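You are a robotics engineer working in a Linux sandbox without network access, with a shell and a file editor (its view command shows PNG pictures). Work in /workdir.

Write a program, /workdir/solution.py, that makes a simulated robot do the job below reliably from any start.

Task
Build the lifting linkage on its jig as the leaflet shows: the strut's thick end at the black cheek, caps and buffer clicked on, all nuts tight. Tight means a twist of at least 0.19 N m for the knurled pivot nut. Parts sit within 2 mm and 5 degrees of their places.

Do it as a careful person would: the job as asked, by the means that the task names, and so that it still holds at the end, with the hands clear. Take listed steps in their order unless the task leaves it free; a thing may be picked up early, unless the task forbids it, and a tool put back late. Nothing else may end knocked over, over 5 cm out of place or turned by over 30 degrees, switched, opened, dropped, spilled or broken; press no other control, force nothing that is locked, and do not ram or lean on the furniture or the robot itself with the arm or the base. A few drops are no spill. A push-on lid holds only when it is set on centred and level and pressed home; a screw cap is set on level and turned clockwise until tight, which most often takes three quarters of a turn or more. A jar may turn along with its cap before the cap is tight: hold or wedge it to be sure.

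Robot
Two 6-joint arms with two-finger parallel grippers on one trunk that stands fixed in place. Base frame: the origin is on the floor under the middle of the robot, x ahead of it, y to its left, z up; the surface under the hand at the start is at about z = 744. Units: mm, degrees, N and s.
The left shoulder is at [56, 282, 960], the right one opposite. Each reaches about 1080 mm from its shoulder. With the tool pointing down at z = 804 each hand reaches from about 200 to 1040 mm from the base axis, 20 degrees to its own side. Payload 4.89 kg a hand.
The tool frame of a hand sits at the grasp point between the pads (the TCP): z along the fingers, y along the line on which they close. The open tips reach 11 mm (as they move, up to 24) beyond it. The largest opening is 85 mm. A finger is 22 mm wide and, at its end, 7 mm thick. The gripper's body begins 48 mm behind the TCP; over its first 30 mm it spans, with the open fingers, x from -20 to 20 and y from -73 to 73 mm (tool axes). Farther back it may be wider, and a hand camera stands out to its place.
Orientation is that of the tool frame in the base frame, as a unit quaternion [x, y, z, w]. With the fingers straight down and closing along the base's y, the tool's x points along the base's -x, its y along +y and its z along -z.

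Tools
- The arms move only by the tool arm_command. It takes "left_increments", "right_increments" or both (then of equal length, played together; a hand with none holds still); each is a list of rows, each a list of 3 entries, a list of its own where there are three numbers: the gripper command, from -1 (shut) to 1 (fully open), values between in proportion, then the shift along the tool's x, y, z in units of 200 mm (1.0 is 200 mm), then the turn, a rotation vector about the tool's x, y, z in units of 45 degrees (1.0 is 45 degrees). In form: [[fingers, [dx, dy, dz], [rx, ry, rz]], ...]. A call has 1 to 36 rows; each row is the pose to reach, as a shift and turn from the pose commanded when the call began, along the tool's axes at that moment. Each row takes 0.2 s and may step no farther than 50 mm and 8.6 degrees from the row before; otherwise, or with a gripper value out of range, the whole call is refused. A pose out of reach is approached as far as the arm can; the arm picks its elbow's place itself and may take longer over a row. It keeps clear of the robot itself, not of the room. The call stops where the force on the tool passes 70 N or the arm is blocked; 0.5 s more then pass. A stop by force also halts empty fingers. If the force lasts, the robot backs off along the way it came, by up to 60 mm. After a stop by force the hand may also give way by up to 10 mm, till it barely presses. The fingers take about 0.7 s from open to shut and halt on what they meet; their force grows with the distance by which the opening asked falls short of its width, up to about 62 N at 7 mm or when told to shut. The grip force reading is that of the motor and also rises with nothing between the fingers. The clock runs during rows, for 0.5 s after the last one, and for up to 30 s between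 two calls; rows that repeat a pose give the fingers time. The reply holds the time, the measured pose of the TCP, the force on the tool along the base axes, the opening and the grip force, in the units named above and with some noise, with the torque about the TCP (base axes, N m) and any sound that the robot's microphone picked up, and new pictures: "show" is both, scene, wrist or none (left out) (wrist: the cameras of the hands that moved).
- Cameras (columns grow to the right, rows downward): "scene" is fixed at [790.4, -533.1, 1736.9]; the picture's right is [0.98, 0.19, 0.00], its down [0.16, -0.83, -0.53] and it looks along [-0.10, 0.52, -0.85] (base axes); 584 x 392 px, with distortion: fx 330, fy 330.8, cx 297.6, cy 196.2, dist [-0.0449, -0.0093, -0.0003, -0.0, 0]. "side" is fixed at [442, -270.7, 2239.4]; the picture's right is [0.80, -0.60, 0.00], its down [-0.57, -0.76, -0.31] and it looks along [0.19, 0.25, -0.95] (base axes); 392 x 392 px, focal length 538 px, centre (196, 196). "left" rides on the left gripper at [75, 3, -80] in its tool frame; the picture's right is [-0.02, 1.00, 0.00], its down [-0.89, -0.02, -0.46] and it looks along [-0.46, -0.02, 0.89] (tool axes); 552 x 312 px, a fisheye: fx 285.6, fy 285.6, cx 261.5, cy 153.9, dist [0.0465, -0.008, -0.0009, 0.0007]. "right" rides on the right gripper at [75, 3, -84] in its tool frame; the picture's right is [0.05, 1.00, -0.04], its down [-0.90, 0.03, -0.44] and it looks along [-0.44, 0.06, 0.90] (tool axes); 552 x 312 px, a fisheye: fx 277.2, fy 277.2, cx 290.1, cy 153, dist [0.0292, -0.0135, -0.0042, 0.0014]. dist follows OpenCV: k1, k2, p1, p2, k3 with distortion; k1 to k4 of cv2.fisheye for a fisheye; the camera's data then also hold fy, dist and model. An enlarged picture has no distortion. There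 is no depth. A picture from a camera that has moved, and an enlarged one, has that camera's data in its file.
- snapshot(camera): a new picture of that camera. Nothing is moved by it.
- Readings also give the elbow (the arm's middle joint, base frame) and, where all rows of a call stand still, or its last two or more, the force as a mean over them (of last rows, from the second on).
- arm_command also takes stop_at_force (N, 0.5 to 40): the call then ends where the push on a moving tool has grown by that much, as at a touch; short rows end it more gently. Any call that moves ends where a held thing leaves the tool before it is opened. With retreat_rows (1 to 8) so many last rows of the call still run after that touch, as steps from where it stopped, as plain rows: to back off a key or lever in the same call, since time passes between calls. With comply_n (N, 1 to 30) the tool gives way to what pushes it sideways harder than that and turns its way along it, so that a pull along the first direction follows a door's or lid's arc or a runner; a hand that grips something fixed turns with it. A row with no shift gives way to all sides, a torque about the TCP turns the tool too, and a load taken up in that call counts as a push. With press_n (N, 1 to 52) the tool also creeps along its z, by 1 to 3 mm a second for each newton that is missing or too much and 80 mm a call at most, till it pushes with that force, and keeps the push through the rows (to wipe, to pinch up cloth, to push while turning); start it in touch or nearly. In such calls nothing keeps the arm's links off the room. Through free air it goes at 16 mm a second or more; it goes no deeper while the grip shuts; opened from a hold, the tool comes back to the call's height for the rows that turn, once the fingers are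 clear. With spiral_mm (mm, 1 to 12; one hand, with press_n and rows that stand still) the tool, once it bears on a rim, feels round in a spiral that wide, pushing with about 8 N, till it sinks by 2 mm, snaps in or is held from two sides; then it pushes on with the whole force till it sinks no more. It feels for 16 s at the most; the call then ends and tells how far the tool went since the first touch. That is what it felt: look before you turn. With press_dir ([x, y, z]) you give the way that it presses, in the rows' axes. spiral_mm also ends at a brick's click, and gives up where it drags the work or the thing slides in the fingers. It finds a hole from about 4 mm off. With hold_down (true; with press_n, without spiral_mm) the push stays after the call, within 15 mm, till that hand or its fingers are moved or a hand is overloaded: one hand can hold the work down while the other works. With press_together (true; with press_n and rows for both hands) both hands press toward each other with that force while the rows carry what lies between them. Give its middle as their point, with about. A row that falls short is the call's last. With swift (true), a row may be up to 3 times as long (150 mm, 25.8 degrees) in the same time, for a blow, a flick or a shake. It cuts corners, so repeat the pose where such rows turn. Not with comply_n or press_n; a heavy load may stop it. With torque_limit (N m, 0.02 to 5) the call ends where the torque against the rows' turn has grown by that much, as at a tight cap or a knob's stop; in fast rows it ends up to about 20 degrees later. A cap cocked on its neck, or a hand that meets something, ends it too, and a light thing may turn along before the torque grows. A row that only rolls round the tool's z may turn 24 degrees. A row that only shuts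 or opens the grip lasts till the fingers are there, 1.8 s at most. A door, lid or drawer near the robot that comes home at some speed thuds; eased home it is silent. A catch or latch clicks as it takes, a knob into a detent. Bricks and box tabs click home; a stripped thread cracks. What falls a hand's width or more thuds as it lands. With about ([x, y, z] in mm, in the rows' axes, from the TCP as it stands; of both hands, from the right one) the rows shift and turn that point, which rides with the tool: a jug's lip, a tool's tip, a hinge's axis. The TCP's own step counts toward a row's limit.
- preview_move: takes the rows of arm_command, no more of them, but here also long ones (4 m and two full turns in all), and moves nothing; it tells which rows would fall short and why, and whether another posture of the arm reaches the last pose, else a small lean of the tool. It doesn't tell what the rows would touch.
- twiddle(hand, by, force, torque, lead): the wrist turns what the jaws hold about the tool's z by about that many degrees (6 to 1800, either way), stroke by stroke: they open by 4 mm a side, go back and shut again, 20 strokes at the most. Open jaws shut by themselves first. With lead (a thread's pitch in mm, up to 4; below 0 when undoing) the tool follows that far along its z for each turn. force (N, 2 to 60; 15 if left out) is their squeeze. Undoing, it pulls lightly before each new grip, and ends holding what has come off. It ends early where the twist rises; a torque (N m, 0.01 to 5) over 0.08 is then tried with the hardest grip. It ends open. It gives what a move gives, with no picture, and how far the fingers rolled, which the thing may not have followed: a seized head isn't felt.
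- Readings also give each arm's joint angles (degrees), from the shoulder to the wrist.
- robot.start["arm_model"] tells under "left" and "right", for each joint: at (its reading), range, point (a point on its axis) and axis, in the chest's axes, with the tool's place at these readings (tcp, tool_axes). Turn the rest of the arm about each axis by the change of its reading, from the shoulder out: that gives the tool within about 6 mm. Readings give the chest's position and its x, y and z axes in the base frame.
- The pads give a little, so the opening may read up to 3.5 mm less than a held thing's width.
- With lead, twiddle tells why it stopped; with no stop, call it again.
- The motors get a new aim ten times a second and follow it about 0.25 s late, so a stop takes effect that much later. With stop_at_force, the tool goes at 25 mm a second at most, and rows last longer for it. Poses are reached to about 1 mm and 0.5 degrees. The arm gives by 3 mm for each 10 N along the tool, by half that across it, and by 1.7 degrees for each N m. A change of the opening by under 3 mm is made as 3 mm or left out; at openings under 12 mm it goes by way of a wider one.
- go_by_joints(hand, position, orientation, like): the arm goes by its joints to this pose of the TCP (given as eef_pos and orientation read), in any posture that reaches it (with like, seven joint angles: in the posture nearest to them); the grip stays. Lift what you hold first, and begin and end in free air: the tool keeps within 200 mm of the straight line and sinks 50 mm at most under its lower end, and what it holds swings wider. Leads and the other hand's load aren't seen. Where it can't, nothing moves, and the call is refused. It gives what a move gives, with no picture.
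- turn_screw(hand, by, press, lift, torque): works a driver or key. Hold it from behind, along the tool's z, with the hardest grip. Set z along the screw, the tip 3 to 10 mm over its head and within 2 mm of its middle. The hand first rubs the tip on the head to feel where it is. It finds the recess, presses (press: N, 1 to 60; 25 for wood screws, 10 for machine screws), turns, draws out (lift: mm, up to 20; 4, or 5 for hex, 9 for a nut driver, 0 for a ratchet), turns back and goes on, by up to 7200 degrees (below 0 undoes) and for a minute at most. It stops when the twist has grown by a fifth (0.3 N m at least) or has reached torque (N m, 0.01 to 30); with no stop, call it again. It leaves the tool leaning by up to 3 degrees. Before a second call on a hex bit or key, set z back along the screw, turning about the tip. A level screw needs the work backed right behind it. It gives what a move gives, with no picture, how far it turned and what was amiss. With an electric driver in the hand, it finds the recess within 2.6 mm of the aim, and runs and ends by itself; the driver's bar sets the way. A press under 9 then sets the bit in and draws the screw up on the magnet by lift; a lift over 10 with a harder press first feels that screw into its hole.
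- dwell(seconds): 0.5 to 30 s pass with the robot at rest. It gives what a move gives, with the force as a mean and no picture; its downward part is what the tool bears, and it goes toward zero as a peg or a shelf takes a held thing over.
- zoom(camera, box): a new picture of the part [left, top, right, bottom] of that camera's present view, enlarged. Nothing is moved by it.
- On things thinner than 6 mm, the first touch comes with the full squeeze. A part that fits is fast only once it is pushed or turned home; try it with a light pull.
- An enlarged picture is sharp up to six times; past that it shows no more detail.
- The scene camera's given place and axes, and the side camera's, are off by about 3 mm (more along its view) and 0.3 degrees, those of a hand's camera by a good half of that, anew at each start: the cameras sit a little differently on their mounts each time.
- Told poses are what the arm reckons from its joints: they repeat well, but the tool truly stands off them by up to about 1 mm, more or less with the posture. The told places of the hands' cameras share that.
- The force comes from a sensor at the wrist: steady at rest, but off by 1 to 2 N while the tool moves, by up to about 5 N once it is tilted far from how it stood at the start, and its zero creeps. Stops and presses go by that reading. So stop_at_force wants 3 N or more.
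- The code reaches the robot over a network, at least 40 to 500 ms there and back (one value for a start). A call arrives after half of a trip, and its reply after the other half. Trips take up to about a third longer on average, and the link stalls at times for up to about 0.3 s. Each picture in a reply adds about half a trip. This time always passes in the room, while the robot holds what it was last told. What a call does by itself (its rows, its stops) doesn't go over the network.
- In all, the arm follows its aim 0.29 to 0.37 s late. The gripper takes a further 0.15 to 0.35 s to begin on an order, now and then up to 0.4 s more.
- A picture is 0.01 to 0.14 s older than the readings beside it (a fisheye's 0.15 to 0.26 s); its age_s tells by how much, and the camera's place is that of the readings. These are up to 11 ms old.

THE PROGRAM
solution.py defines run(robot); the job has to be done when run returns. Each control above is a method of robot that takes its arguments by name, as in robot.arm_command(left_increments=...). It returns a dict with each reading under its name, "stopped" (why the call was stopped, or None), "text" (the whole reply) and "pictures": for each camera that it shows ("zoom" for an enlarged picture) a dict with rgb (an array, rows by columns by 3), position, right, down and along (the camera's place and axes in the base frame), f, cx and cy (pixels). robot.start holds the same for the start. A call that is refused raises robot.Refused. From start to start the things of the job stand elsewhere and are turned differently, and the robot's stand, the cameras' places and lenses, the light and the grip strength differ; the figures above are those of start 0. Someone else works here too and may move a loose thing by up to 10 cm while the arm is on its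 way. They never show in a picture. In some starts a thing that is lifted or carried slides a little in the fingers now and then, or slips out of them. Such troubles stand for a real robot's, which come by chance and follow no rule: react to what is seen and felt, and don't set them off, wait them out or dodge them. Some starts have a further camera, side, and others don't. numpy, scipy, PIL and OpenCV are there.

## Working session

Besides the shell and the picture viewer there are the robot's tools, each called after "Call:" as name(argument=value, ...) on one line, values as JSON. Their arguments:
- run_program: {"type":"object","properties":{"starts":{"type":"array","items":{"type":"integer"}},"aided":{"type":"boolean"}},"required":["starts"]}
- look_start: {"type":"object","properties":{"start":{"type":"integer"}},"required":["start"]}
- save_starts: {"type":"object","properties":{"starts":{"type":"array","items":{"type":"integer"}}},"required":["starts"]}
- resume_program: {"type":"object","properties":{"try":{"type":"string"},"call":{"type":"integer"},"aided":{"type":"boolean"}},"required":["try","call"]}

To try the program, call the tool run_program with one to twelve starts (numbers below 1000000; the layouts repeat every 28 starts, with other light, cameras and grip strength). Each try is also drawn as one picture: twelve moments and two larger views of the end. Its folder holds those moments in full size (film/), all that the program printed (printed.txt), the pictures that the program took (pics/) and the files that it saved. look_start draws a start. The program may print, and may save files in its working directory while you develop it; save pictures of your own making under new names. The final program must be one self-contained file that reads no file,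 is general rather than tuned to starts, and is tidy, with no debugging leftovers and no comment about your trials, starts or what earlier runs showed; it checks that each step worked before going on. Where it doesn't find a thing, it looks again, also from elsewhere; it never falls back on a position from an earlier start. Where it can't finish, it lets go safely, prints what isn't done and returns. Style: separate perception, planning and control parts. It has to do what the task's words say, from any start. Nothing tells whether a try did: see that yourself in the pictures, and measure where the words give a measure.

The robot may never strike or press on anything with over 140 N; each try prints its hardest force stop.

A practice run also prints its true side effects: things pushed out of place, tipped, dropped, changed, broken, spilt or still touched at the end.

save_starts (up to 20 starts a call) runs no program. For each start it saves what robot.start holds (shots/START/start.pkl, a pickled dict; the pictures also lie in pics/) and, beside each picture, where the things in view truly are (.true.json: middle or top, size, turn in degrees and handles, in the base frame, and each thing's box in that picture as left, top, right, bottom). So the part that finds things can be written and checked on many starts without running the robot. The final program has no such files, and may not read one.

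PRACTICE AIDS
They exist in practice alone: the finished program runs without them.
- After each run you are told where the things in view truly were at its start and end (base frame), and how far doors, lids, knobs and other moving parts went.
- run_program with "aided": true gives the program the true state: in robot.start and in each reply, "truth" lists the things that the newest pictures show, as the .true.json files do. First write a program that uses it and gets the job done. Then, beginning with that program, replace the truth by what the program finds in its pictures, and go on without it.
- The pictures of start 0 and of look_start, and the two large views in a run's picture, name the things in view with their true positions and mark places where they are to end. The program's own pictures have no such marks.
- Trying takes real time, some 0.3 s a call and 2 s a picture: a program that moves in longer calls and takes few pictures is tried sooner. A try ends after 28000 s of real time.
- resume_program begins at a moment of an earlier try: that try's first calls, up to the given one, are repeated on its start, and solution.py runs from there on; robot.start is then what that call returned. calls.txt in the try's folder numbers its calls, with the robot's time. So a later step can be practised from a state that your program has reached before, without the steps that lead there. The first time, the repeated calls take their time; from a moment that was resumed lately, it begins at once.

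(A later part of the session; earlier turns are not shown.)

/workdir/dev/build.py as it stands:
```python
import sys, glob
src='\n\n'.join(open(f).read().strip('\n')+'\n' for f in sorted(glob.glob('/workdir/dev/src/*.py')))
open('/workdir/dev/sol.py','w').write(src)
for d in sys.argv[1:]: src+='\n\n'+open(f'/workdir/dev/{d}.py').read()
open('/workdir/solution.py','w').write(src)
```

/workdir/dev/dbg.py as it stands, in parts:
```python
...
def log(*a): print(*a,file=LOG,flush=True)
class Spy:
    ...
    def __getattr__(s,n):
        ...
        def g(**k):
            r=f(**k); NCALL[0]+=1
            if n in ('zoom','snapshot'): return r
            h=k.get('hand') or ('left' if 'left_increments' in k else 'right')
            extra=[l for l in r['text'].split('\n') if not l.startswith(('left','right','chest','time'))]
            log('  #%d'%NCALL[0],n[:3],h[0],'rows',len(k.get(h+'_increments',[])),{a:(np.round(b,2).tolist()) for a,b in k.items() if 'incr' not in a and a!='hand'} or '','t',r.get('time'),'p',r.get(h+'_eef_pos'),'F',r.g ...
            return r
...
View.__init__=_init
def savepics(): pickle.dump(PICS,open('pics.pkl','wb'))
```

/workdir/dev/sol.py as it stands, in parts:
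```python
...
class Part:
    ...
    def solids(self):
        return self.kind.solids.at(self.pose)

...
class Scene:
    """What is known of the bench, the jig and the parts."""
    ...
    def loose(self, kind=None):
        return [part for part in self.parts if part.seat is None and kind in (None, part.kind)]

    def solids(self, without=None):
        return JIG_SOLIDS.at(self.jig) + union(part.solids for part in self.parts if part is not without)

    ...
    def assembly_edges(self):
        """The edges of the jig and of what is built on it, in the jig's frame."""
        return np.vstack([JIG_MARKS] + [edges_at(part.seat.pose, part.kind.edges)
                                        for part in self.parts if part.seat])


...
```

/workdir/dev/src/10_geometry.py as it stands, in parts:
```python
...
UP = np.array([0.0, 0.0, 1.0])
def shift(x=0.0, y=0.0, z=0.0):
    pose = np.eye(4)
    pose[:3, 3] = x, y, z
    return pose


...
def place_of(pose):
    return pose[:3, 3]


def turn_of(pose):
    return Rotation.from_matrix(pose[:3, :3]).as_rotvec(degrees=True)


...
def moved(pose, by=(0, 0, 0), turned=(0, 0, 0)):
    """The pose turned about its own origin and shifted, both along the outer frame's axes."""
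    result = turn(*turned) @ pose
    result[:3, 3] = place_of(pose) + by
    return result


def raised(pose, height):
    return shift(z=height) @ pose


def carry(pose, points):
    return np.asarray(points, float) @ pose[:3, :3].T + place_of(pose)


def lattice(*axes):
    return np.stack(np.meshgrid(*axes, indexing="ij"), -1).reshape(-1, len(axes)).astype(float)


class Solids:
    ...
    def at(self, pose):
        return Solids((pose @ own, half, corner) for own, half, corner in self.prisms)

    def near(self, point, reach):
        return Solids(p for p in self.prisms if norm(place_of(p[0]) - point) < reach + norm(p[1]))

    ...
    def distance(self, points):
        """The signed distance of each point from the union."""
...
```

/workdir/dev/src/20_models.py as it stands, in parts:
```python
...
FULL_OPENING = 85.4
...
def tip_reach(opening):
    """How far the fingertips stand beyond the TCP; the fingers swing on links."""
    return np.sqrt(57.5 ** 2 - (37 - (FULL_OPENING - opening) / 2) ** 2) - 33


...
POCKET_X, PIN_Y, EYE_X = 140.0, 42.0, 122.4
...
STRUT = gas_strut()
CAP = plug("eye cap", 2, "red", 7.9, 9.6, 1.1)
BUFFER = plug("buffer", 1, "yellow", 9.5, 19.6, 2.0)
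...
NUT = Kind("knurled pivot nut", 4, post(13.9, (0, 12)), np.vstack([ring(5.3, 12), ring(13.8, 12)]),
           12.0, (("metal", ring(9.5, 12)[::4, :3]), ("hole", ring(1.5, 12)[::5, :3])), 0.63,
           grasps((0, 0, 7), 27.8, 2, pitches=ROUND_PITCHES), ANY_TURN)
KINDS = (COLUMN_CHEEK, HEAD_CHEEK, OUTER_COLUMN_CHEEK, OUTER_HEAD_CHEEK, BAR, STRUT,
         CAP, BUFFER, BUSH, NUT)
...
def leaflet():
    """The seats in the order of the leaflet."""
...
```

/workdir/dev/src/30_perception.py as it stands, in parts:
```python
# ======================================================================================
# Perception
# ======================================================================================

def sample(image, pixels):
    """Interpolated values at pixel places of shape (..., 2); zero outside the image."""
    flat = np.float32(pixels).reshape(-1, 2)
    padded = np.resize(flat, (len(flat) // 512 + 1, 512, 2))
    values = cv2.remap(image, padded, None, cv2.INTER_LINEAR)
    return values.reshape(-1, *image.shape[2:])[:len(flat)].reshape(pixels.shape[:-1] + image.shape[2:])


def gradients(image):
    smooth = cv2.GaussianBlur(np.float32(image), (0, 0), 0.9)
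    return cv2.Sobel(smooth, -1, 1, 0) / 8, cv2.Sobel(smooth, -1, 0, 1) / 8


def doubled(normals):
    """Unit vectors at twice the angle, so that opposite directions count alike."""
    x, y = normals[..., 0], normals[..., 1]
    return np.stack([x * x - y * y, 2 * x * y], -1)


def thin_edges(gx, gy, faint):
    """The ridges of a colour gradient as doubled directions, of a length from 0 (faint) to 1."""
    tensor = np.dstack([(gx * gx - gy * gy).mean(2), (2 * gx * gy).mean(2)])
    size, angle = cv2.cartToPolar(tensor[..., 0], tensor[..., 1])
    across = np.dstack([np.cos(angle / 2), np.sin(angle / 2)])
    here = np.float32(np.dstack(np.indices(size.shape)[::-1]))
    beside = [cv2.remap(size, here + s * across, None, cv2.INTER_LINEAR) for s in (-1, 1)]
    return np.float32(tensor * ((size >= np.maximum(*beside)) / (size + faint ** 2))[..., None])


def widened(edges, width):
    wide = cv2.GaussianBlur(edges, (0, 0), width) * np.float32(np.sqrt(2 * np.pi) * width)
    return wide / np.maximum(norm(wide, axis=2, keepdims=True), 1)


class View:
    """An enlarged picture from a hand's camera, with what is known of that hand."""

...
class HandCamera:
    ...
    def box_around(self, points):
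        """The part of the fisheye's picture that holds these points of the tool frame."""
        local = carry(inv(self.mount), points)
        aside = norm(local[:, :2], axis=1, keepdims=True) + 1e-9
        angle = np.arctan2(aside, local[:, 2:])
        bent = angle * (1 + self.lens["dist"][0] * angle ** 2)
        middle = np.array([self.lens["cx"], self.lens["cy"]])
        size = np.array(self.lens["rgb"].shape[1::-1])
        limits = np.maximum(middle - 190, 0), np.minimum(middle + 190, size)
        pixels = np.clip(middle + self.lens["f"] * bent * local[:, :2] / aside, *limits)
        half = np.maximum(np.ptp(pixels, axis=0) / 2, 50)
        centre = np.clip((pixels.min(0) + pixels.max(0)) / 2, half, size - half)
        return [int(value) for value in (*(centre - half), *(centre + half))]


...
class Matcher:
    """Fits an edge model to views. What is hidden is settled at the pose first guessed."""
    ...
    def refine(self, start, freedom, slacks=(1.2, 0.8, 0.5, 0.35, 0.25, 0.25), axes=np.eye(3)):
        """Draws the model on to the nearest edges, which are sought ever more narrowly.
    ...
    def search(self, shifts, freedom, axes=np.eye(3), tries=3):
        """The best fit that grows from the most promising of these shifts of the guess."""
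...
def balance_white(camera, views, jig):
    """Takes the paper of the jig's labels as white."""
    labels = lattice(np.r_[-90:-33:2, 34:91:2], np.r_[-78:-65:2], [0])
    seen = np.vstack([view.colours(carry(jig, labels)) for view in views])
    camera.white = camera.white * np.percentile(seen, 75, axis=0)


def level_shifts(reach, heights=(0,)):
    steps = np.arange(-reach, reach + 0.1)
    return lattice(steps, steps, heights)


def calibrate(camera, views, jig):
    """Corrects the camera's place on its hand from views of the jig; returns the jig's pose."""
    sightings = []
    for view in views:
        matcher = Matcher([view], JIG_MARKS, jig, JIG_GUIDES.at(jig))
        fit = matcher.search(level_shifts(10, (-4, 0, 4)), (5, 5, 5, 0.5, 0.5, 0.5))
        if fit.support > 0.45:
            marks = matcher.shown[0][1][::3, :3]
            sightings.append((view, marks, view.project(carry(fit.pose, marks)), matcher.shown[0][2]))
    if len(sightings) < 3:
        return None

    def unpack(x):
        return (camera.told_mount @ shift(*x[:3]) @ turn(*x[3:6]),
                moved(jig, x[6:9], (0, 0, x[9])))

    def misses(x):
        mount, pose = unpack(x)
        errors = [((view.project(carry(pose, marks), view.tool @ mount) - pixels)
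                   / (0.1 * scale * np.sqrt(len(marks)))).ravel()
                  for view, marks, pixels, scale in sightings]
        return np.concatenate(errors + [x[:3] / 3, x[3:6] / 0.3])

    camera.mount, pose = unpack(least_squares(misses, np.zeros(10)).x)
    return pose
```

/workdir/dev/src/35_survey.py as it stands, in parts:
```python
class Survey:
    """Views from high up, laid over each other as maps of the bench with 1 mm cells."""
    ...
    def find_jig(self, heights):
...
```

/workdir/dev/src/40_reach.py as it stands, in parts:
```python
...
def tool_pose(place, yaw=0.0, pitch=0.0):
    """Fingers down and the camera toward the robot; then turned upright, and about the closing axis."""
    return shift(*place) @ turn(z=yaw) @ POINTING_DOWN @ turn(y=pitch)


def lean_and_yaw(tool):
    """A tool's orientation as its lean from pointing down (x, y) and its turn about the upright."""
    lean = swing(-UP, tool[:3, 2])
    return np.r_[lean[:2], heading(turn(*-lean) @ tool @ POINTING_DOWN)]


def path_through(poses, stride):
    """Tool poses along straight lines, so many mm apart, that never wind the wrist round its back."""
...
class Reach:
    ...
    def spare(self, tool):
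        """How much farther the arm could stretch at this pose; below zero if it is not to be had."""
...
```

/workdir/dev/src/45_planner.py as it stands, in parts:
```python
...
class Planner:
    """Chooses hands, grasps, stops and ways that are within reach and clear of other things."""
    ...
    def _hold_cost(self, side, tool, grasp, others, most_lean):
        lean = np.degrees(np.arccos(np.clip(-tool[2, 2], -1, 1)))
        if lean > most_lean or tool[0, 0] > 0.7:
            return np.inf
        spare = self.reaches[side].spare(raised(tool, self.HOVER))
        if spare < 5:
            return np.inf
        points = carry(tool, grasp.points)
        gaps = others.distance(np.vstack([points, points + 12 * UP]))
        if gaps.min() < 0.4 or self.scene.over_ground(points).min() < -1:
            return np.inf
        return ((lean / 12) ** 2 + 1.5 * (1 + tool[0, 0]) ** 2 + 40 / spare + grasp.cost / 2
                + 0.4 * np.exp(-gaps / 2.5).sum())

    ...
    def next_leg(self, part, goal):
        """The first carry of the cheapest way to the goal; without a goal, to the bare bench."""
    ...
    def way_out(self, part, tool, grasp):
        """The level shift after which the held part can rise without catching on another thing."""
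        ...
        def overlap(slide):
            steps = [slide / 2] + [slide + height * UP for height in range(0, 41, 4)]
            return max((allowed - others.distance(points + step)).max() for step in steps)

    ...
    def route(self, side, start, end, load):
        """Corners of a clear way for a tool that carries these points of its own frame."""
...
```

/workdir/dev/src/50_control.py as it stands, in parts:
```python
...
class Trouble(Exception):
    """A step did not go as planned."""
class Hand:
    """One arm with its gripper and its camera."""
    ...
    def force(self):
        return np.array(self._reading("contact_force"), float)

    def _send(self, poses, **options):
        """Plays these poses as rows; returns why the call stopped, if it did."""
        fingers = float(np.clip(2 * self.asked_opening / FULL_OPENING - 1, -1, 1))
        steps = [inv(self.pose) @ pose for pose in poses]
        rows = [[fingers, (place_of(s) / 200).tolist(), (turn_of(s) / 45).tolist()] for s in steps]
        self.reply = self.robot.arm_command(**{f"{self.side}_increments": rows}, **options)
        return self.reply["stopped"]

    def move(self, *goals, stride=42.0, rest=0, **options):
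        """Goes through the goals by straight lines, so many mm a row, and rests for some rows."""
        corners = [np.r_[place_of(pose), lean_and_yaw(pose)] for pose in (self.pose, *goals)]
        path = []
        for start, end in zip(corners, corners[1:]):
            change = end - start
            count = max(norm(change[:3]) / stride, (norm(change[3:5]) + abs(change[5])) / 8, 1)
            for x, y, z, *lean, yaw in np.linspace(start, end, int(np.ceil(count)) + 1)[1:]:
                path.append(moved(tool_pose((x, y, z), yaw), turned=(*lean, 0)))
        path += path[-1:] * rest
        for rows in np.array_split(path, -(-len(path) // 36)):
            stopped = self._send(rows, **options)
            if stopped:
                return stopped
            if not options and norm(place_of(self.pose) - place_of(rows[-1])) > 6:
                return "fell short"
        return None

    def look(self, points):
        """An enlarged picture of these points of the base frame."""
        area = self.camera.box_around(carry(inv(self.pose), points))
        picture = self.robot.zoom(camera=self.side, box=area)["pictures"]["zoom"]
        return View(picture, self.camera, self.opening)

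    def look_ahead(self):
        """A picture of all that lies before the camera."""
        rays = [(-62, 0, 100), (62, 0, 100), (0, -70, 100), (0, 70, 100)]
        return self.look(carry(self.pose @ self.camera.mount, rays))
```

```bash
cd /workdir && python3 - <<'E'
p='dev/src/45_planner.py'; s=open(p).read()
s=s.replace('''        gaps = others.distance(np.vstack([points, points + 12 * UP]))
''','''        gaps = others.distance(np.vstack([points, points + 5 * UP, points + 14 * UP]))
''')
s=s.replace('''        return ((lean / 12) ** 2 + 1.5 * (1 + tool[0, 0]) ** 2 + 40 / spare + grasp.cost / 2
                + 0.4 * np.exp(-gaps / 2.5).sum())''','''        beside = gaps[len(points):]
        return (lean / 8 + (lean / 14) ** 2 + 1.5 * (1 + tool[0, 0]) ** 2 + 40 / spare + grasp.cost / 2
                + 12 * np.exp(-beside.min() / 1.5) + 0.05 * np.exp(-beside / 6).sum())''')
s=s.replace('''        return next((slide for slide in slides if overlap(slide) <= 0), None) \\
            if overlap(slides[0]) <= 0 else min(slides, key=lambda s: max(overlap(s), 0) + norm(s) / 40)''','''        if overlap(slides[0]) <= 0:
            return slides[0]
        return min(slides, key=lambda slide: max(overlap(slide), 0) + norm(slide) / 40)''')
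open(p,'w').write(s)

p='dev/src/50_control.py'; s=open(p).read()
a=s.index("        corners = [np.r_[place_of"); b=s.index("        path += path[-1:] * rest")
s=s[:a]+"        path = path_through((self.pose, *goals), stride)\n"+s[b:]
s=s.replace('''    def look(self, points):''','''    def go(self, *goals, stride=42.0):
        """A move through free air."""
        if stopped := self.move(*goals, stride=stride, rest=2):
            raise Trouble(f"the {self.side} arm was stopped ({stopped})")

    def settle(self, goal):
        """Goes to a pose nearby, as exactly as the arm can."""
        for _ in range(3):
            self.go(goal, stride=15)
            if norm((place_of(self.pose) - place_of(goal))[:2]) < 0.35:
                break

    def feel(self, goal, force):
        """Goes slowly toward the goal; tells whether it met something."""
        return bool(self.move(goal, stride=4, stop_at_force=force))

    def press(self, force, rows=4, **options):
        """Bears straight down with this force."""
        self._send([self.pose] * rows, press_n=force, press_dir=(-self.pose[2, :3]).tolist(), **options)

    def set_fingers(self, opening):
        self.asked_opening = opening
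        self._send([self.pose] * 2)

    def look(self, points):''')
s+='''
    def look_over(self, points):
        """Pictures of those of the points that are in view; a long thing is taken in halves."""
        local = carry(inv(self.pose @ self.camera.mount), points)
        points = points[(abs(local[:, :2]) < local[:, 2:] * (0.7, 0.62)).all(1)]
        if len(points) < 4:
            return []
        along = carry(inv(self.pose), points)[:, 0]
        if np.ptp(along) < 190:
            return [self.look(points)]
        return [self.look(points[abs(along - end) < 110]) for end in (along.min(), along.max())]
'''
open(p,'w').write(s)

p='dev/src/30_perception.py'; s=open(p).read()
s=s.replace("half = np.maximum(np.ptp(pixels, axis=0) / 2, 50)","half = np.clip(np.ptp(pixels, axis=0) / 2 + 12, 50, size / 2)")
s=s.replace('''def calibrate(camera, views, jig):
    """Corrects the camera's place on its hand from views of the jig; returns the jig's pose."""''','''def calibrate(camera, views, jig, felt_height=None):
    """Corrects the camera's place on its hand from views of the jig; returns the jig's pose."""''')
s=s.replace('''        return np.concatenate(errors + [x[:3] / 3''','''        if felt_height is not None:
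            errors.append([(pose[2, 3] - felt_height) / 0.1])
        return np.concatenate(errors + [x[:3] / 3''')
open(p,'w').write(s)

open('dev/src/55_fitter.py','w').write('''class Fitter:
    """One hand at work: it looks at parts, takes them, carries them and puts them in place."""

    def __init__(self, hand, scene, planner, jig):
        self.hand, self.scene, self.planner = hand, scene, planner
        self.jig = jig                  # where this arm's own readings put the jig
        self.part = self.grasp = None
        self.hold = None                # the pose of the held part in the tool frame

    def travel(self, tool):
        load = np.empty((0, 3)) if self.part is None else carry(self.hold, self.part.kind.skin)
        self.hand.go(*self.planner.route(self.hand.side, self.hand.pose, tool, load),
                     stride=42 if self.part is None else 30)

    def locate(self, part, views, reach):
        """Corrects a part's pose from these views."""
        kind = part.kind
        matcher = Matcher(views, kind.edges, part.pose, self.scene.solids().near(place_of(part.pose), 200))
        freedom = ((3, 3, 0.7, 0, 0, 0) if kind.is_round else (3, 3, 2, 10, 1, 2) if kind is STRUT
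                   else (3, 3, 1.5, 0.5, 0.5, 2))
        fit = matcher.search(level_shifts(reach), freedom, part.pose[:3, :3])
        if fit.support < 0.35:
            raise Trouble(f"the {kind.name} is not where it was seen")
        part.pose = fit.pose

    def pick(self, part, leg):
        hand, kind, grasp = self.hand, part.kind, leg.grasp
        part.pose = part.pose @ leg.taken_as
        hand.asked_opening = FULL_OPENING
        views = []
        if kind.radius > 100:
            self.travel(raised(part.pose @ grasp.tool, 170) @ shift(80))
            views += hand.look_over(part.points)
            self.locate(part, views, 6)
        hand.asked_opening = grasp.opening
        self.travel(raised(part.pose @ grasp.tool, Planner.HOVER))
        views += hand.look_over(part.points)
        self.locate(part, views, 6)
        hand.go(raised(part.pose @ grasp.tool, 22), stride=15)
        views += hand.look_over(part.points)
        self.locate(part, views, 2)
        if hand.feel(part.pose @ grasp.tool, 6):
            raise Trouble("the fingers met something")
        slide = self.planner.way_out(part, hand.pose, grasp)
        hand.set_fingers(0)
        self.part, self.grasp, self.hold = part, grasp, inv(hand.pose) @ part.pose
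        self.check_hold()
        if slide.any():
            hand.feel(moved(hand.pose, slide + 1.5 * UP), 15)
        hand.go(raised(hand.pose, 25), stride=10)
        self.check_hold()

    def check_hold(self):
        """Makes sure that the part is between the fingers, and finds how it sits there."""
        hand, kind = self.hand, self.part.kind
        if not -4.5 < hand.opening - self.grasp.width < 2:
            raise Trouble(f"the {kind.name} is not in the fingers")
        pose = hand.pose @ self.hold
        views = hand.look_over(carry(pose, kind.skin))
        tool = views[0].tool
        pose = tool @ self.hold
        matcher = Matcher(views, kind.edges, pose, kind.solids.at(pose))
        fit = matcher.refine(pose, (0.5, 1, 0.3, 0.5, 1, 0 if kind.is_round else 1), axes=tool[:3, :3])
        self.hold = inv(tool) @ fit.pose

    def locate_jig(self, seat):
        """Corrects the jig's pose from a look at what surrounds a seat."""
        around = carry(self.jig @ seat.pose, lattice(*[np.r_[-1:1:9j] * (seat.kind.radius + 40)] * 2, [0]))
        screens = self.scene.solids(without=self.part).at(self.jig @ inv(self.scene.jig))
        if self.part is not None:
            screens += self.part.kind.solids.at(self.hand.pose @ self.hold)
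        matcher = Matcher(self.hand.look_over(around), self.scene.assembly_edges(), self.jig,
                          screens.near(place_of(self.jig), 250))
        fit = matcher.search(level_shifts(3), (1.5, 1.5, 0.3, 0, 0, 0.15))
        if fit.support < 0.3:
            raise Trouble("the jig is not as expected")
        self.jig = fit.pose

    def gap(self, goal):
        """How far the held part is above this pose."""
        return (self.hand.pose @ self.hold)[2, 3] - goal[2, 3]

    def insert(self, leg, seat):
        hand = self.hand
        on_jig = inv(self.scene.jig) @ leg.goal
        self.travel(raised(self.jig @ on_jig, seat.entry + 30) @ self.hold)
        self.check_hold()
        self.locate_jig(seat)
        goal = self.jig @ on_jig
        hand.settle(raised(goal, seat.entry + 3) @ self.hold)
        hand.feel(raised(hand.pose, -self.gap(goal) - 1.5), 8)
        if seat.kind is NUT:
            self.screw(goal)
        elif seat.kind in (CAP, BUFFER):
            hand.press(52, 8)
        elif self.gap(goal) > 1:
            hand.press(15, spiral_mm=3)
        self.part.pose, self.part.seat = leg.goal, seat
        self.let_go()
        self.locate_jig(seat)

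    def screw(self, goal):
        hand = self.hand
        for _ in range(6):
            hand.reply = hand.robot.twiddle(hand=hand.side, by=1800, force=20, torque=0.28, lead=1.5)
            if self.gap(goal) < 1:
                break

    def set_down(self, goal):
        hand = self.hand
        self.travel(raised(goal, 12) @ self.hold)
        self.check_hold()
        hand.feel(raised(goal, -1) @ self.hold, 5)
        self.part.pose = goal
        self.let_go()

    def let_go(self):
        self.hand.set_fingers(self.grasp.opening)
        self.part = None
        self.hand.go(raised(self.hand.pose, 45), stride=15)
''')

open('dev/src/60_job.py','w').write('''# ======================================================================================
# The job
# ======================================================================================

class Job:
    def __init__(self, robot):
        self.hands = {side: Hand(robot, side) for side in ("left", "right")}
        self.todo = leaflet()
        self.scene = self.planner = self.fitters = None

    def call_on(self, side):
        """Takes the other hand out of the way of this one."""
        for hand in self.hands.values():
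            rest = tool_pose((420, hand.sign * 560, 1090))
            if hand.side != side and norm(place_of(hand.pose) - place_of(rest)) > 20:
                hand.move(moved(hand.pose, (-60, 0, 50)), rest)
        return self.hands.get(side)

    def overview(self):
        views = []
        for side in self.hands:
            hand = self.call_on(side)
            for x, pitch, ys in ((540, 18, (550, 330, 110)), (710, 8, (110, 330, 550))):
                for y in ys:
                    tool = tool_pose((0, 0, 0), pitch=pitch)
                    hand.move(moved(tool, (x, hand.sign * y, 1190) - place_of(tool @ hand.camera.mount)), rest=2)
                    views.append(hand.look_ahead())
        return views

    def calibrate(self, side, jig):
        """Looks at the jig from several sides and touches it; returns where this hand finds it."""
        hand, views = self.call_on(side), []
        pocket, middle = shift(-hand.sign * POCKET_X), shift(-hand.sign * 50, -20)
        for spot, yaw, most_pitch in ((pocket, 0, 15), (pocket, -70, 0), (pocket, 0, -20),
                                      (pocket, 70, 0), (middle, 0, 0)):
            tools = [tool_pose((0, 0, 0), yaw, pitch) for pitch in range(most_pitch, -30, -3)]
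            tools = [moved(tool, place_of(jig @ spot) - carry(tool @ hand.camera.mount, (0, 0, 260)))
                     for tool in tools]
            for tool in [tool for tool in tools if hand.reach.spare(tool) > 15][:1]:
                hand.move(tool, rest=2)
                views.append(hand.look(carry(jig @ spot, lattice((-80, 0, 80), (-80, 0, 80), [0]))))
        jig = calibrate(hand.camera, views, jig)
        balance_white(hand.camera, views, jig)
        touch = tool_pose(carry(jig, (-hand.sign * 75, 0, tip_reach(0))))
        hand.asked_opening = 0
        hand.go(raised(touch, 35))
        hand.feel(raised(touch, -5), 4)
        return calibrate(hand.camera, views, jig, self.felt_height(hand))

    def felt_height(self, hand):
        hand.press(5, 6)
        height = hand.pose[2, 3] - tip_reach(0)
        hand.press(20, 6)
        hand.go(raised(hand.pose, 80))
        return height

    def prepare(self):
        views = self.overview()
        jig = Survey(views).find_jig((742, 758))
        jigs = {side: self.calibrate(side, jig) for side in reversed(self.hands)}
        left, right = jigs.values()
        self.scene = Scene(moved(left, (place_of(right) - place_of(left)) / 2), Survey(views))
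        self.planner = Planner(self.scene, {side: hand.reach for side, hand in self.hands.items()})
        self.fitters = {side: Fitter(hand, self.scene, self.planner, jigs[side])
                        for side, hand in self.hands.items()}

    def build(self, seat):
        goal = self.scene.jig @ seat.pose
        for _ in range(4):
            options = [(leg, part) for part in self.scene.loose(seat.kind)
                       if (leg := self.planner.next_leg(part, goal))]
            leg, part = min(options, key=lambda option: option[0].cost)
            self.call_on(leg.side)
            fitter = self.fitters[leg.side]
            fitter.pick(part, leg)
            if leg.is_last:
                return fitter.insert(leg, seat)
            fitter.set_down(leg.goal)

    def run(self):
        self.prepare()
        self.assemble()

    def assemble(self):
        while self.todo:
            self.build(self.todo[0])
            self.todo.pop(0)
        self.call_on(None)


def run(robot):
    Job(robot).run()
''')

s=open('dev/dbg.py').read()
s=s[:s.index('def savepics')]
s=s.replace("'F',r.get(h+'_contact_force'),","'F',r.get(h+'_contact_force'),'M',r.get(h+'_wrist_torque'),")
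s+='''def savepics(): pickle.dump(PICS,open('pics.pkl','wb')); pickle.dump(FITS,open('fits.pkl','wb'))
FITS=[]; DEPTH=[0]
def _wrapfit(name):
    f=getattr(Matcher,name)
    def g(s,*a,**k):
        DEPTH[0]+=1; r=f(s,*a,**k); DEPTH[0]-=1
        fr=sys._getframe(1)
        while fr.f_code.co_name.startswith('<'): fr=fr.f_back
        who=fr.f_code.co_name
        if DEPTH[0]==0 and who not in ('find','find_jig','calibrate'):
            A=k.get('axes',np.eye(3))
            FITS.append(dict(who=who,views=[v.n for v,_,_ in s.shown],edges=[np.float32(e) for _,e,_ in s.shown],guess=s.guess,pose=r.pose))
            log('   F%d'%(len(FITS)-1),who,'sup %.2f n %d'%(r.support,r.seen),(place_of(r.pose)-place_of(s.guess))@A,turn_of(r.pose@inv(s.guess))@A)
        return r
    setattr(Matcher,name,g)
_wrapfit('refine'); _wrapfit('search')
_ti=Trouble.__init__
def _tinit(s,*a,**k): _ti(s,*a,**k); log('TROUBLE',type(s).__name__,a[:1])
Trouble.__init__=_tinit
class _P(pickle.Pickler):
    def persistent_id(s,o):
        if isinstance(o,Spy): return ('robot',)
        if isinstance(o,Kind): return ('kind',o.name)
        if isinstance(o,type) and globals().get(o.__name__) is o and o.__module__==Job.__module__: return ('cls',o.__name__)
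class _U(pickle.Unpickler):
    def persistent_load(s,i): return s.robot if i[0]=='robot' else globals()[i[1]] if i[0]=='cls' else [k for k in KINDS if k.name==i[1]][0]
_jb=Job.build
def _build(s,seat):
    log('SEAT',18-len(s.todo),seat,'call',NCALL[0],'cpu %.0f'%time.process_time())
    try:
        with open('state%02d.pkl'%(18-len(s.todo)),'wb') as f:
            import gzip
            with gzip.GzipFile(fileobj=f,mode='wb',compresslevel=1) as z: _P(z).dump(s)
    except Exception as e: log('nosave',e)
    return _jb(s,seat)
Job.build=_build
_fp=Fitter.pick
def _pick(s,part,leg):
    a=part.pose@leg.taken_as@leg.grasp.tool
    log(' LEG',leg.side,part.kind.name,'last' if leg.is_last else 'stop','cost %.1f w %.0f'%(leg.cost,leg.grasp.width),place_of(part.pose).round(),lean_and_yaw(a).round(),'->',place_of(leg.goal).round(1),lean_and_yaw(leg.goal@leg.grasp.tool).round())
    return _fp(s,part,leg)
Fitter.pick=_pick
_fg=Fitter.gap
def _gap(s,g): r=_fg(s,g); log('   gap %.2f'%r); return r
Fitter.gap=_gap
def restore(robot,path):
    import gzip
    u=_U(gzip.open(path)); u.robot=robot; job=u.load()
    for h in job.hands.values(): h.reply=robot.start
    return job
go=run
def run(robot):
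    t=time.time()
    try: go(Spy(robot))
    except Exception: log(traceback.format_exc())
    finally: savepics(); log('END real %.0f cpu %.0f'%(time.time()-t,time.process_time()))
'''
open('dev/dbg.py','w').write(s)
E
python3 dev/build.py dbg && python3 -c "import solution"
```

```text
(no output)
```

Call:
run_program(starts=[2])

```text
start 2: the program ran to its end; ended at 79 s after 43 calls; force stops 0; side effects: none; picture: runs/009_start2/film.png
truly, at the start (base frame, mm): pinned column cheek middle [700.0, 305.0, 772.0], turned -76.0 degrees; outer column cheek middle [715.0, -375.0, 759.0], turned 48.0 degrees; flanged bush middle [467.0, 59.0, 756.0], turned 70.0 degrees; flanged bush middle [538.0, -384.0, 756.0], turned -7.0 degrees; pinned head cheek middle [777.0, -263.0, 772.0], turned -114.0 degrees; outer head cheek middle [781.0, 429.0, 759.0], turned -25.0 degrees; flanged bush middle [621.0, -483.0, 756.0], turned 147.0 degrees; flanged bush middle [617.0, -343.0, 756.0], turned 34.0 degrees; gas strut middle [494.0, -136.0, 764.0], turned -91.0 degrees; linkage bar middle [534.0, 204.0, 755.0], turned -95.0 degrees; linkage bar middle [584.0, 147.0, 755.0], turned -93.0 degrees; eye cap middle [583.0, 393.0, 748.0], turned 114.0 degrees; knurled pivot nut middle [541.0, -275.0, 750.0], turned 109.0 degrees; knurled pivot nut middle [669.0, 461.0, 750.0], turned -25.0 degrees; eye cap middle [592.0, -233.0, 748.0], turned -110.0 degrees; knurled pivot nut middle [498.0, -465.0, 750.0], turned 133.0 degrees
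truly, at the end (base frame, mm): pinned column cheek middle [700.0, 305.0, 772.0], turned -76.0 degrees; outer column cheek middle [715.0, -375.0, 759.0], turned 48.0 degrees; flanged bush middle [467.0, 59.0, 756.0], turned 70.0 degrees; flanged bush middle [538.0, -384.0, 756.0], turned -7.0 degrees; pinned head cheek middle [777.0, -263.0, 772.0], turned -114.0 degrees; outer head cheek middle [781.0, 429.0, 759.0], turned -25.0 degrees; flanged bush middle [621.0, -483.0, 756.0], turned 147.0 degrees; flanged bush middle [617.0, -343.0, 756.0], turned 34.0 degrees; gas strut middle [494.0, -136.0, 764.0], turned -91.0 degrees; linkage bar middle [534.0, 204.0, 755.0], turned -95.0 degrees; linkage bar middle [584.0, 147.0, 755.0], turned -93.0 degrees; eye cap middle [583.0, 393.0, 748.0], turned 114.0 degrees; knurled pivot nut middle [541.0, -275.0, 750.0], turned 109.0 degrees; knurled pivot nut middle [669.0, 461.0, 750.0], turned -25.0 degrees; eye cap middle [592.0, -233.0, 748.0], turned -110.0 degrees; knurled pivot nut middle [498.0, -465.0, 750.0], turned 133.0 degrees
```

```bash
cd /workdir && tail -25 runs/009_start2/log.txt | cut -c1-420 | grep -v '^    '
```

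```text
TROUBLE Trouble ('the right arm was stopped (fell short)',)
Traceback (most recent call last):
  File "solution.py", line 1478, in run
  File "solution.py", line 1400, in run
  File "solution.py", line 1389, in run
  File "solution.py", line 1368, in prepare
  File "solution.py", line 1356, in calibrate
  File "solution.py", line 1362, in felt_height
  File "solution.py", line 1143, in go
<run_path>.Trouble: the right arm was stopped (fell short)

END real 50 cpu 3
```

```bash
cd /workdir && grep '^  #' runs/009_start2/log.txt | tail -5 | cut -c1-520; wc -l solution.py dev/src/*
```

```text
  #39 arm r rows 5  t 69.7 p [716.4, -57.0, 811.8] F [-0.3, -0.5, 0.2] M [0.07, -0.03, 0.0] o 0.0 40.8 
  #40 arm r rows 10 {'stop_at_force': 4} t 72.8 p [717.0, -57.9, 777.8] F [0.1, 0.0, 0.0] M [0.0, -0.01, 0.02] o 0.0 40.4 stopped in row 10 (right hand): the force on the tool changed by as much as was asked; the commanded pose now lies on the row's line, as far along as the tool got
  #41 arm r rows 6 {'press_n': 5, 'press_dir': [-0.0, -0.0, 1.0]} t 75.1 p [717.0, -57.8, 777.7] F [-1.5, -0.7, 4.8] M [-0.02, -0.05, 0.02] o 0.0 40.2 
  #42 arm r rows 6 {'press_n': 20, 'press_dir': [0.0, -0.0, 1.0]} t 77.3 p [717.0, -57.8, 777.7] F [-6.2, -3.1, 21.0] M [-0.03, 0.1, 0.02] o 0.0 40.4 
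  #43 arm r rows 4  t 79.1 p [716.9, -57.9, 847.7] F [-0.3, -0.7, -0.9] M [0.11, -0.05, -0.01] o 0.0 40.2 
  1480 solution.py
   180 dev/src/10_geometry.py
   247 dev/src/20_models.py
   266 dev/src/30_perception.py
   105 dev/src/35_survey.py
    83 dev/src/37_scene.py
    57 dev/src/40_reach.py
   131 dev/src/45_planner.py
   101 dev/src/50_control.py
   120 dev/src/55_fitter.py
    92 dev/src/60_job.py
  2862 total
```

```bash
cd /workdir && python3 - <<'E'
p='dev/src/60_job.py'; s=open(p).read()
s=s.replace('''        return calibrate(hand.camera, views, jig, self.felt_height(hand))

    def felt_height(self, hand):
        hand.press(5, 6)
        height = hand.pose[2, 3] - tip_reach(0)
        hand.press(20, 6)
        hand.go(raised(hand.pose, 80))
        return height
''','''        height = hand.pose[2, 3] - tip_reach(0)
        hand.go(raised(touch, 80))
        return calibrate(hand.camera, views, jig, height)
''').replace('''        hand.feel(raised(touch, -5), 4)
''','''        hand.feel(raised(touch, -5), 4)
        hand.press(3)
''')
open(p,'w').write(s)
p='dev/src/55_fitter.py'; s=open(p).read()
s=s.replace('''            hand.press(52, 8)
        elif self.gap(goal) > 1:
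            hand.press(15, spiral_mm=3)
''','''            self.gap(goal)
            hand.press(25, 6)
            self.gap(goal)
            hand.press(52, 8)
            self.gap(goal)
            hand.press(2, 8)
        elif self.gap(goal) > 1:
            hand.press(15, spiral_mm=3)
            self.gap(goal)
            hand.press(2, 6)
''')
open(p,'w').write(s)
p='dev/src/50_control.py'; s=open(p).read()
s=s.replace('''        if stopped := self.move(*goals, stride=stride, rest=2):
''','''        stopped = self.move(*goals, stride=stride, rest=2)
        if stopped == "fell short" and norm(place_of(self.pose) - place_of(goals[-1])) < 30:
            stopped = self.move(goals[-1], rest=2)
        if stopped:
''')
open(p,'w').write(s)
E
python3 dev/build.py dbg
```

```text
(no output)
```

Call:
run_program(starts=[2])

```text
start 2: the program ran to its end; ended at 1715 s after 462 calls; force stops 0; side effects: none; picture: runs/010_start2/film.png
truly, at the start (base frame, mm): pinned column cheek middle [700.0, 305.0, 772.0], turned -76.0 degrees; outer column cheek middle [715.0, -375.0, 759.0], turned 48.0 degrees; flanged bush middle [467.0, 59.0, 756.0], turned 70.0 degrees; flanged bush middle [538.0, -384.0, 756.0], turned -7.0 degrees; pinned head cheek middle [777.0, -263.0, 772.0], turned -114.0 degrees; outer head cheek middle [781.0, 429.0, 759.0], turned -25.0 degrees; flanged bush middle [621.0, -483.0, 756.0], turned 147.0 degrees; flanged bush middle [617.0, -343.0, 756.0], turned 34.0 degrees; gas strut middle [494.0, -136.0, 764.0], turned -91.0 degrees; linkage bar middle [534.0, 204.0, 755.0], turned -95.0 degrees; linkage bar middle [584.0, 147.0, 755.0], turned -93.0 degrees; eye cap middle [583.0, 393.0, 748.0], turned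 114.0 degrees; knurled pivot nut middle [541.0, -275.0, 750.0], turned 109.0 degrees; knurled pivot nut middle [669.0, 461.0, 750.0], turned -25.0 degrees; eye cap middle [592.0, -233.0, 748.0], turned -110.0 degrees; knurled pivot nut middle [498.0, -465.0, 750.0], turned 133.0 degrees
truly, at the end (base frame, mm): pinned column cheek middle [727.0, 158.0, 782.0], turned -93.0 degrees; outer column cheek middle [727.0, 159.0, 806.0], turned 86.0 degrees; flanged bush middle [769.0, 156.0, 774.0], turned 67.0 degrees; flanged bush middle [685.0, 159.0, 775.0], turned -25.0 degrees; pinned head cheek middle [714.0, -122.0, 782.0], turned -93.0 degrees; outer head cheek middle [715.0, -122.0, 807.0], turned -95.0 degrees; flanged bush middle [756.0, -124.0, 774.0], turned 129.0 degrees; flanged bush middle [672.0, -121.0, 774.0], turned 47.0 degrees; gas strut middle [720.0, 18.0, 773.0], turned -88.0 degrees; linkage bar middle [763.0, 16.0, 791.0], turned -93.0 degrees; linkage bar middle [679.0, 20.0, 792.0], turned -93.0 degrees; eye cap middle [716.0, 140.0, 782.0], turned 21.0 degrees; knurled pivot nut middle [695.0, 121.0, 812.0], turned 119.0 degrees; knurled pivot nut middle [772.0, 136.0, 817.0], turned 165.0 degrees; eye cap middle [725.0, -105.0, 782.0], turned -142.0 degrees; knurled pivot nut middle [763.0, -150.0, 816.0], turned 125.0 degrees
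```

```bash
cd /workdir && cat > tools/lg.py <<'E'
import sys,re
run=sys.argv[1]; seats=[int(a) for a in sys.argv[2].split(',')] if len(sys.argv)>2 and sys.argv[2]!='all' else None
lvl=int(sys.argv[3]) if len(sys.argv)>3 else 1
cur=-1
for l in open('/workdir/runs/%s/log.txt'%run):
    l=l.rstrip()
    if l.startswith('SEAT'): cur=int(l.split()[1])
    if seats is not None and cur not in seats: continue
    if l.startswith('  #'):
        if lvl==0 and not re.search('thud|crack|left the|slid|overload|70 N|blocked',l): continue
        if lvl==1 and '{' not in l and not re.search(r' o [-\d.]+ [-\d.]+ \S',l): continue
        l=re.sub(r", 'press_dir': \[[^]]*\]",'',l); l=re.sub(r" t [\d.]+",'',l).replace("'",'').replace(', ',',').replace('arm ','').replace('rows ','')
        l=re.sub(r'stopped in row (\d+) \(\w+ hand\): the force on the tool changed by as much as was asked; the commanded pose now lies on the rows line,as far along as the tool got',r'TOUCH\1',l)
        if lvl<3: l=re.sub(r' M \[[^]]*\]','',l)
    elif l.startswith('   F') and lvl==0: continue
    print(re.sub(r'\[ ','[',re.sub(r' +',' ',l))[:int(sys.argv[4]) if len(sys.argv)>4 else 330])
E
python3 tools/lg.py 010_start2 0,2,3,5,6,10,11; tail -1 runs/010_start2/log.txt
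```

```text
SEAT 0 pinned column cheek in its pocket call 57 cpu 17
 LEG left pinned column cheek last cost 2.0 w 56 [701. 305. 743.] [0. 0. 14.] -> [726.6 156.8 753.5] [-0. 0. -2.]
 F0 locate sup 0.75 n 431 [-0.44 -0.65 0.87] [-0.21 -0.13 0.08]
 F1 locate sup 0.69 n 813 [0.05 0.15 -0.1 ] [0.05 -0.08 0. ]
 #62 l 6 {stop_at_force: 6} p [700.4,304.9,765.8] F [-0.5,-0.6,-0.1] o 63.2 0.0
 F2 check_hold sup 0.76 n 348 [0.25 -0.48 0.18] [0. -0.09 -0.14]
 F3 check_hold sup 0.75 n 340 [-0.03 -0.01 0.07] [-0.01 0. 0.03]
 F4 check_hold sup 0.74 n 340 [-0.09 -0.02 0.07] [-0.01 -0.01 0.03]
 F5 locate_jig sup 0.98 n 86 [-0.03 -0.01 0.05] [0. 0. 0.01]
 gap 9.83
 #71 l 3 {stop_at_force: 8} p [726.7,156.8,775.6] F [3.4,-0.6,0.4] o 56.2 53.6
 gap -0.27
 F6 locate_jig sup 0.72 n 529 [-0.13 -0.34 -0.11] [0. -0. 0.04]
SEAT 2 gas strut on the studs call 94 cpu 18
 LEG left gas strut last cost 3.7 w 19 [494. -137. 763.] [-0. -0. -91.] -> [720.6 17. 772.5] [-0. 0. -88.]
 F14 locate sup 0.72 n 506 [0.16 0.69 2.56] [0.38 0.27 0.02]
 F15 locate sup 0.69 n 951 [-0.1 -0.33 -0.63] [-0.03 0.12 0. ]
 F16 locate sup 0.66 n 1241 [-0.1 -0.01 -0.05] [-0.01 0.67 0.02]
 #105 l 6 {stop_at_force: 6} p [494.8,-106.2,782.6] F [0.1,0.8,-0.2] o 25.7 0.2
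 F17 check_hold sup 0.70 n 221 [0.48 -0.64 0.15] [-0.01 -0.22 0.01]
 F18 check_hold sup 0.71 n 208 [-0.03 0.01 0.13] [0. 0. 0.01]
 F19 check_hold sup 0.69 n 208 [-0.04 -0.08 0.16] [-0.04 -0.21 -0.01]
 F20 locate_jig sup 0.72 n 376 [-0.34 0.25 -0.04] [-0. -0. -0.02]
 gap 17.78
 #115 l 5 {stop_at_force: 8} p [719.2,46.5,792.2] F [0.5,0.1,4.8] o 18.7 55.1
 gap 1.80
 #116 l 4 {press_n: 15,spiral_mm: 3} p [720.5,49.8,791.2] F [-4.5,1.7,7.3] o 18.7 54.3 the left tool went since the first touch: [1.1,3.4,-1.2]
 gap 4.18
 #117 l 6 {press_n: 2} p [719.4,50.0,790.9] F [-3.0,0.6,-1.5] o 18.7 54.8
 F21 locate_jig sup 0.66 n 1443 [0.33 0.25 0.87] [-0. 0. 0.13]
SEAT 3 eye cap on the column stud call 121 cpu 19
 LEG left eye cap last cost 4.6 w 16 [583. 393. 743.] [0. -0. 15.] -> [715.8 139.3 776.5] [-0. 0. -77.]
 F22 locate sup 0.83 n 98 [0.3 -0.23 -0.15] [0. -0. 0.]
 F23 locate sup 0.79 n 195 [0.02 0.1 -0.03] [0. -0. 0.]
 #126 l 6 {stop_at_force: 6} p [584.2,392.8,768.6] F [-0.1,-0.3,0.2] o 22.6 0.1
 F24 check_hold sup 0.77 n 90 [0.06 -0.86 0.09] [-0.12 -0.09 -0. ]
 F25 check_hold sup 0.87 n 84 [-0.05 -0.06 0.04] [0. -0.07 0. ]
 F26 check_hold sup 0.84 n 84 [-0.05 -0. 0.03] [0.02 -0.15 0. ]
 F27 locate_jig sup 0.61 n 604 [0.12 -0.02 -0.68] [-0. -0. -0.12]
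 gap 10.03
 #137 l 3 {stop_at_force: 8} p [716.5,139.3,803.0] F [-0.1,-0.1,4.8] o 15.2 54.6
 gap 0.53
 #138 l 6 {press_n: 25} p [717.0,139.0,801.6] F [-4.5,1.7,24.6] o 15.2 54.7 heard: snap
 gap -0.88
 #139 l 8 {press_n: 52} p [717.0,138.9,801.5] F [-12.2,4.5,51.7] o 15.2 54.6
 gap -0.98
 #140 l 8 {press_n: 2} p [716.2,139.0,801.9] F [0.8,-0.3,0.4] o 15.2 54.3
 F28 locate_jig sup 0.60 n 599 [-0.57 -0.24 -0.06] [-0. -0. 0.07]
SEAT 5 buffer on its peg call 164 cpu 21
 LEG left buffer last cost 3.0 w 19 [574. -133. 744.] [-0. 0. 0.] -> [727.2 170.8 761.5] [-0. 0. 28.]
 F36 locate sup 0.91 n 117 [0.3 -0.01 0.2 ] [0. 0. -0.]
 F37 locate sup 0.76 n 234 [0.06 0.01 -0.42] [0. 0. -0.]
 #170 l 6 {stop_at_force: 6} p [574.8,-132.7,773.1] F [0.0,-0.2,0.8] o 26.5 0.0
 F38 check_hold sup 0.82 n 113 [0.47 -0.55 0.1 ] [-0.2 0.01 -0. ]
 F39 check_hold sup 0.88 n 101 [0.09 -0.07 -0.02] [-0.03 0.1 -0. ]
 F40 check_hold sup 0.90 n 99 [0.08 0.03 -0.01] [-0.01 0.17 -0. ]
 F41 locate_jig sup 0.66 n 495 [0.54 0.2 0.05] [-0. -0. -0.1]
 gap 12.49
 #179 l 4 {stop_at_force: 8} p [728.8,170.4,798.2] F [0.0,0.2,0.4] o 18.7 55.0 stopped in row 4 (left hand): the force on the tool changed by as much as was asked; the commanded pose now lies on the line,as far along as the tool got
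 gap 7.19
 #180 l 6 {press_n: 25} p [729.0,170.9,791.0] F [-7.9,4.2,25.2] o 18.7 54.8 heard: snap
 gap -0.01
 #181 l 8 {press_n: 52} p [729.0,170.9,791.0] F [-15.6,6.4,52.5] o 18.7 55.2
 gap -0.01
 #182 l 8 {press_n: 2} p [729.0,170.9,791.1] F [-1.2,2.2,2.0] o 18.7 55.1
 F42 locate_jig sup 0.65 n 560 [0.46 -0.46 0.24] [0. 0. -0.01]
SEAT 6 flanged bush on the rear column pin call 185 cpu 22
 LEG left flanged bush last cost 6.6 w 19 [468. 59. 741.] [0. 0. 0.] -> [768.6 155. 761.5] [-0. 0. -2.]
 F43 locate sup 0.83 n 162 [0.3 -0.13 1.67] [0. 0. -0.]
 F44 locate sup 0.92 n 325 [-0.76 -0.02 1.52] [0. -0. -0.]
 #190 l 6 {stop_at_force: 6} p [467.4,58.1,776.4] F [0.6,0.7,-0.1] o 25.7 0.2
 F45 check_hold sup 0.74 n 142 [0.09 -0.76 0.02] [-0.2 -0.13 -0. ]
 F46 check_hold sup 0.85 n 131 [0.07 -0.16 -0. ] [0. -0.02 -0. ]
 F47 check_hold sup 0.87 n 130 [0.02 -0.01 -0.02] [0.03 0.01 -0. ]
 F48 locate_jig sup 0.74 n 494 [-0.01 -0.19 -0.09] [0. 0. 0.04]
 gap 50.69
 #200 l 14 {stop_at_force: 8} p [769.7,154.4,794.4] F [-1.5,3.5,3.2] o 18.7 54.5
 gap 0.28
 F49 locate_jig sup 0.69 n 615 [-0.26 0. -0.16] [-0. 0. -0.09]
SEAT 10 linkage bar on the rear bushes call 261 cpu 27
 LEG left linkage bar last cost 4.8 w 26 [535. 204. 743.] [-0. -0. 85.] -> [762.5 15.2 764.7] [-0. 0. 88.]
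 F71 locate sup 0.78 n 345 [-0.18 -0.24 0.74] [-0.16 -0.01 0.09]
 F72 locate sup 0.74 n 571 [0.07 -0.12 0.5 ] [-0.11 -0.03 -0.01]
 F73 locate sup 0.75 n 659 [0.07 -0.01 0.03] [-0.02 -0.07 0.01]
 #272 l 6 {stop_at_force: 6} p [535.2,203.2,772.1] F [-0.3,0.0,0.9] o 33.1 0.1
 F74 check_hold sup 0.55 n 85 [0. -0.67 0.07] [-0.07 -0.12 0.48]
 F75 check_hold sup 0.75 n 80 [-0. -0.33 0.12] [-0.05 -0.23 -0.5 ]
 F76 check_hold sup 0.91 n 75 [-0. 0. 0.11] [-0.02 -0.02 0. ]
 F77 locate_jig sup 0.72 n 455 [-0.27 0.46 -0.03] [-0. 0. 0.06]
 gap 25.28
 #285 l 7 {stop_at_force: 8} p [764.2,14.3,812.8] F [-0.1,-0.3,-2.0] o 26.1 54.4 stopped in row 5 (left hand): the force on the tool changed by as much as was asked; the commanded pose now lies on the line,as far along as the tool got
 gap 20.18
 #286 l 4 {press_n: 15,spiral_mm: 3} p [763.9,14.5,810.6] F [-1.4,-0.4,-1.8] o 26.1 54.5 the left tool went since the first touch: [-0.5,-0.1,-1.8] | stopped in row 4 (left hand): it sank and bears again,or is held from two sides; the commanded pose is now the measured one
 gap 18.00
 #287 l 6 {press_n: 2} p [763.8,14.5,810.6] F [-0.7,-0.1,-2.3] o 26.1 54.8
 F78 locate_jig sup 0.47 n 1391 [0.1 0.31 -0.08] [0. 0. -0.04]
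SEAT 11 linkage bar on the front bushes call 291 cpu 28
 LEG left linkage bar last cost 4.2 w 26 [584. 147. 743.] [-0. 0. 87.] -> [678.6 18.8 764.7] [-0. 0. 88.]
 F79 locate sup 0.79 n 345 [0.11 -0.02 0.73] [-0.17 -0.05 0.16]
 F80 locate sup 0.77 n 570 [0.05 -0.12 0.48] [-0.11 -0.13 0.01]
 F81 locate sup 0.75 n 659 [0.1 -0.04 0.12] [-0.05 -0.14 0. ]
 #301 l 6 {stop_at_force: 6} p [584.4,146.3,771.6] F [0.2,0.4,0.7] o 33.1 0.1
 F82 check_hold sup 0.55 n 83 [0. -0.78 0.08] [-0.07 0.08 0.41]
 F83 check_hold sup 0.74 n 75 [-0. -0.26 0.16] [-0.05 -0.51 -0.47]
 F84 check_hold sup 0.81 n 75 [-0. -0.02 0.1 ] [-0.02 0.05 0.03]
 F85 locate_jig sup 0.64 n 669 [-0.04 0.32 -0.15] [0. 0. 0.03]
 gap 25.30
 #314 l 7 {stop_at_force: 8} p [679.8,18.9,812.1] F [0.1,0.3,-3.4] o 26.1 55.1 stopped in row 4 (left hand): the force on the tool changed by as much as was asked; the commanded pose now lies on the line,as far along as the tool got
 gap 20.00
 #315 l 4 {press_n: 15,spiral_mm: 3} p [679.2,19.6,810.4] F [0.2,0.3,-2.2] o 26.1 54.8 the left tool went since the first touch: [-0.8,1.3,-1.4] | stopped in row 4 (left hand): it sank and bears again,or is held from two sides; the commanded pose is now the measured one
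 gap 18.32
 #316 l 6 {press_n: 2} p [679.2,19.6,810.4] F [0.1,0.4,-2.6] o 26.1 54.4
 F86 locate_jig sup 0.46 n 1778 [0.21 -0.22 0.58] [0. 0. 0.04]
END real 2981 cpu 38
```

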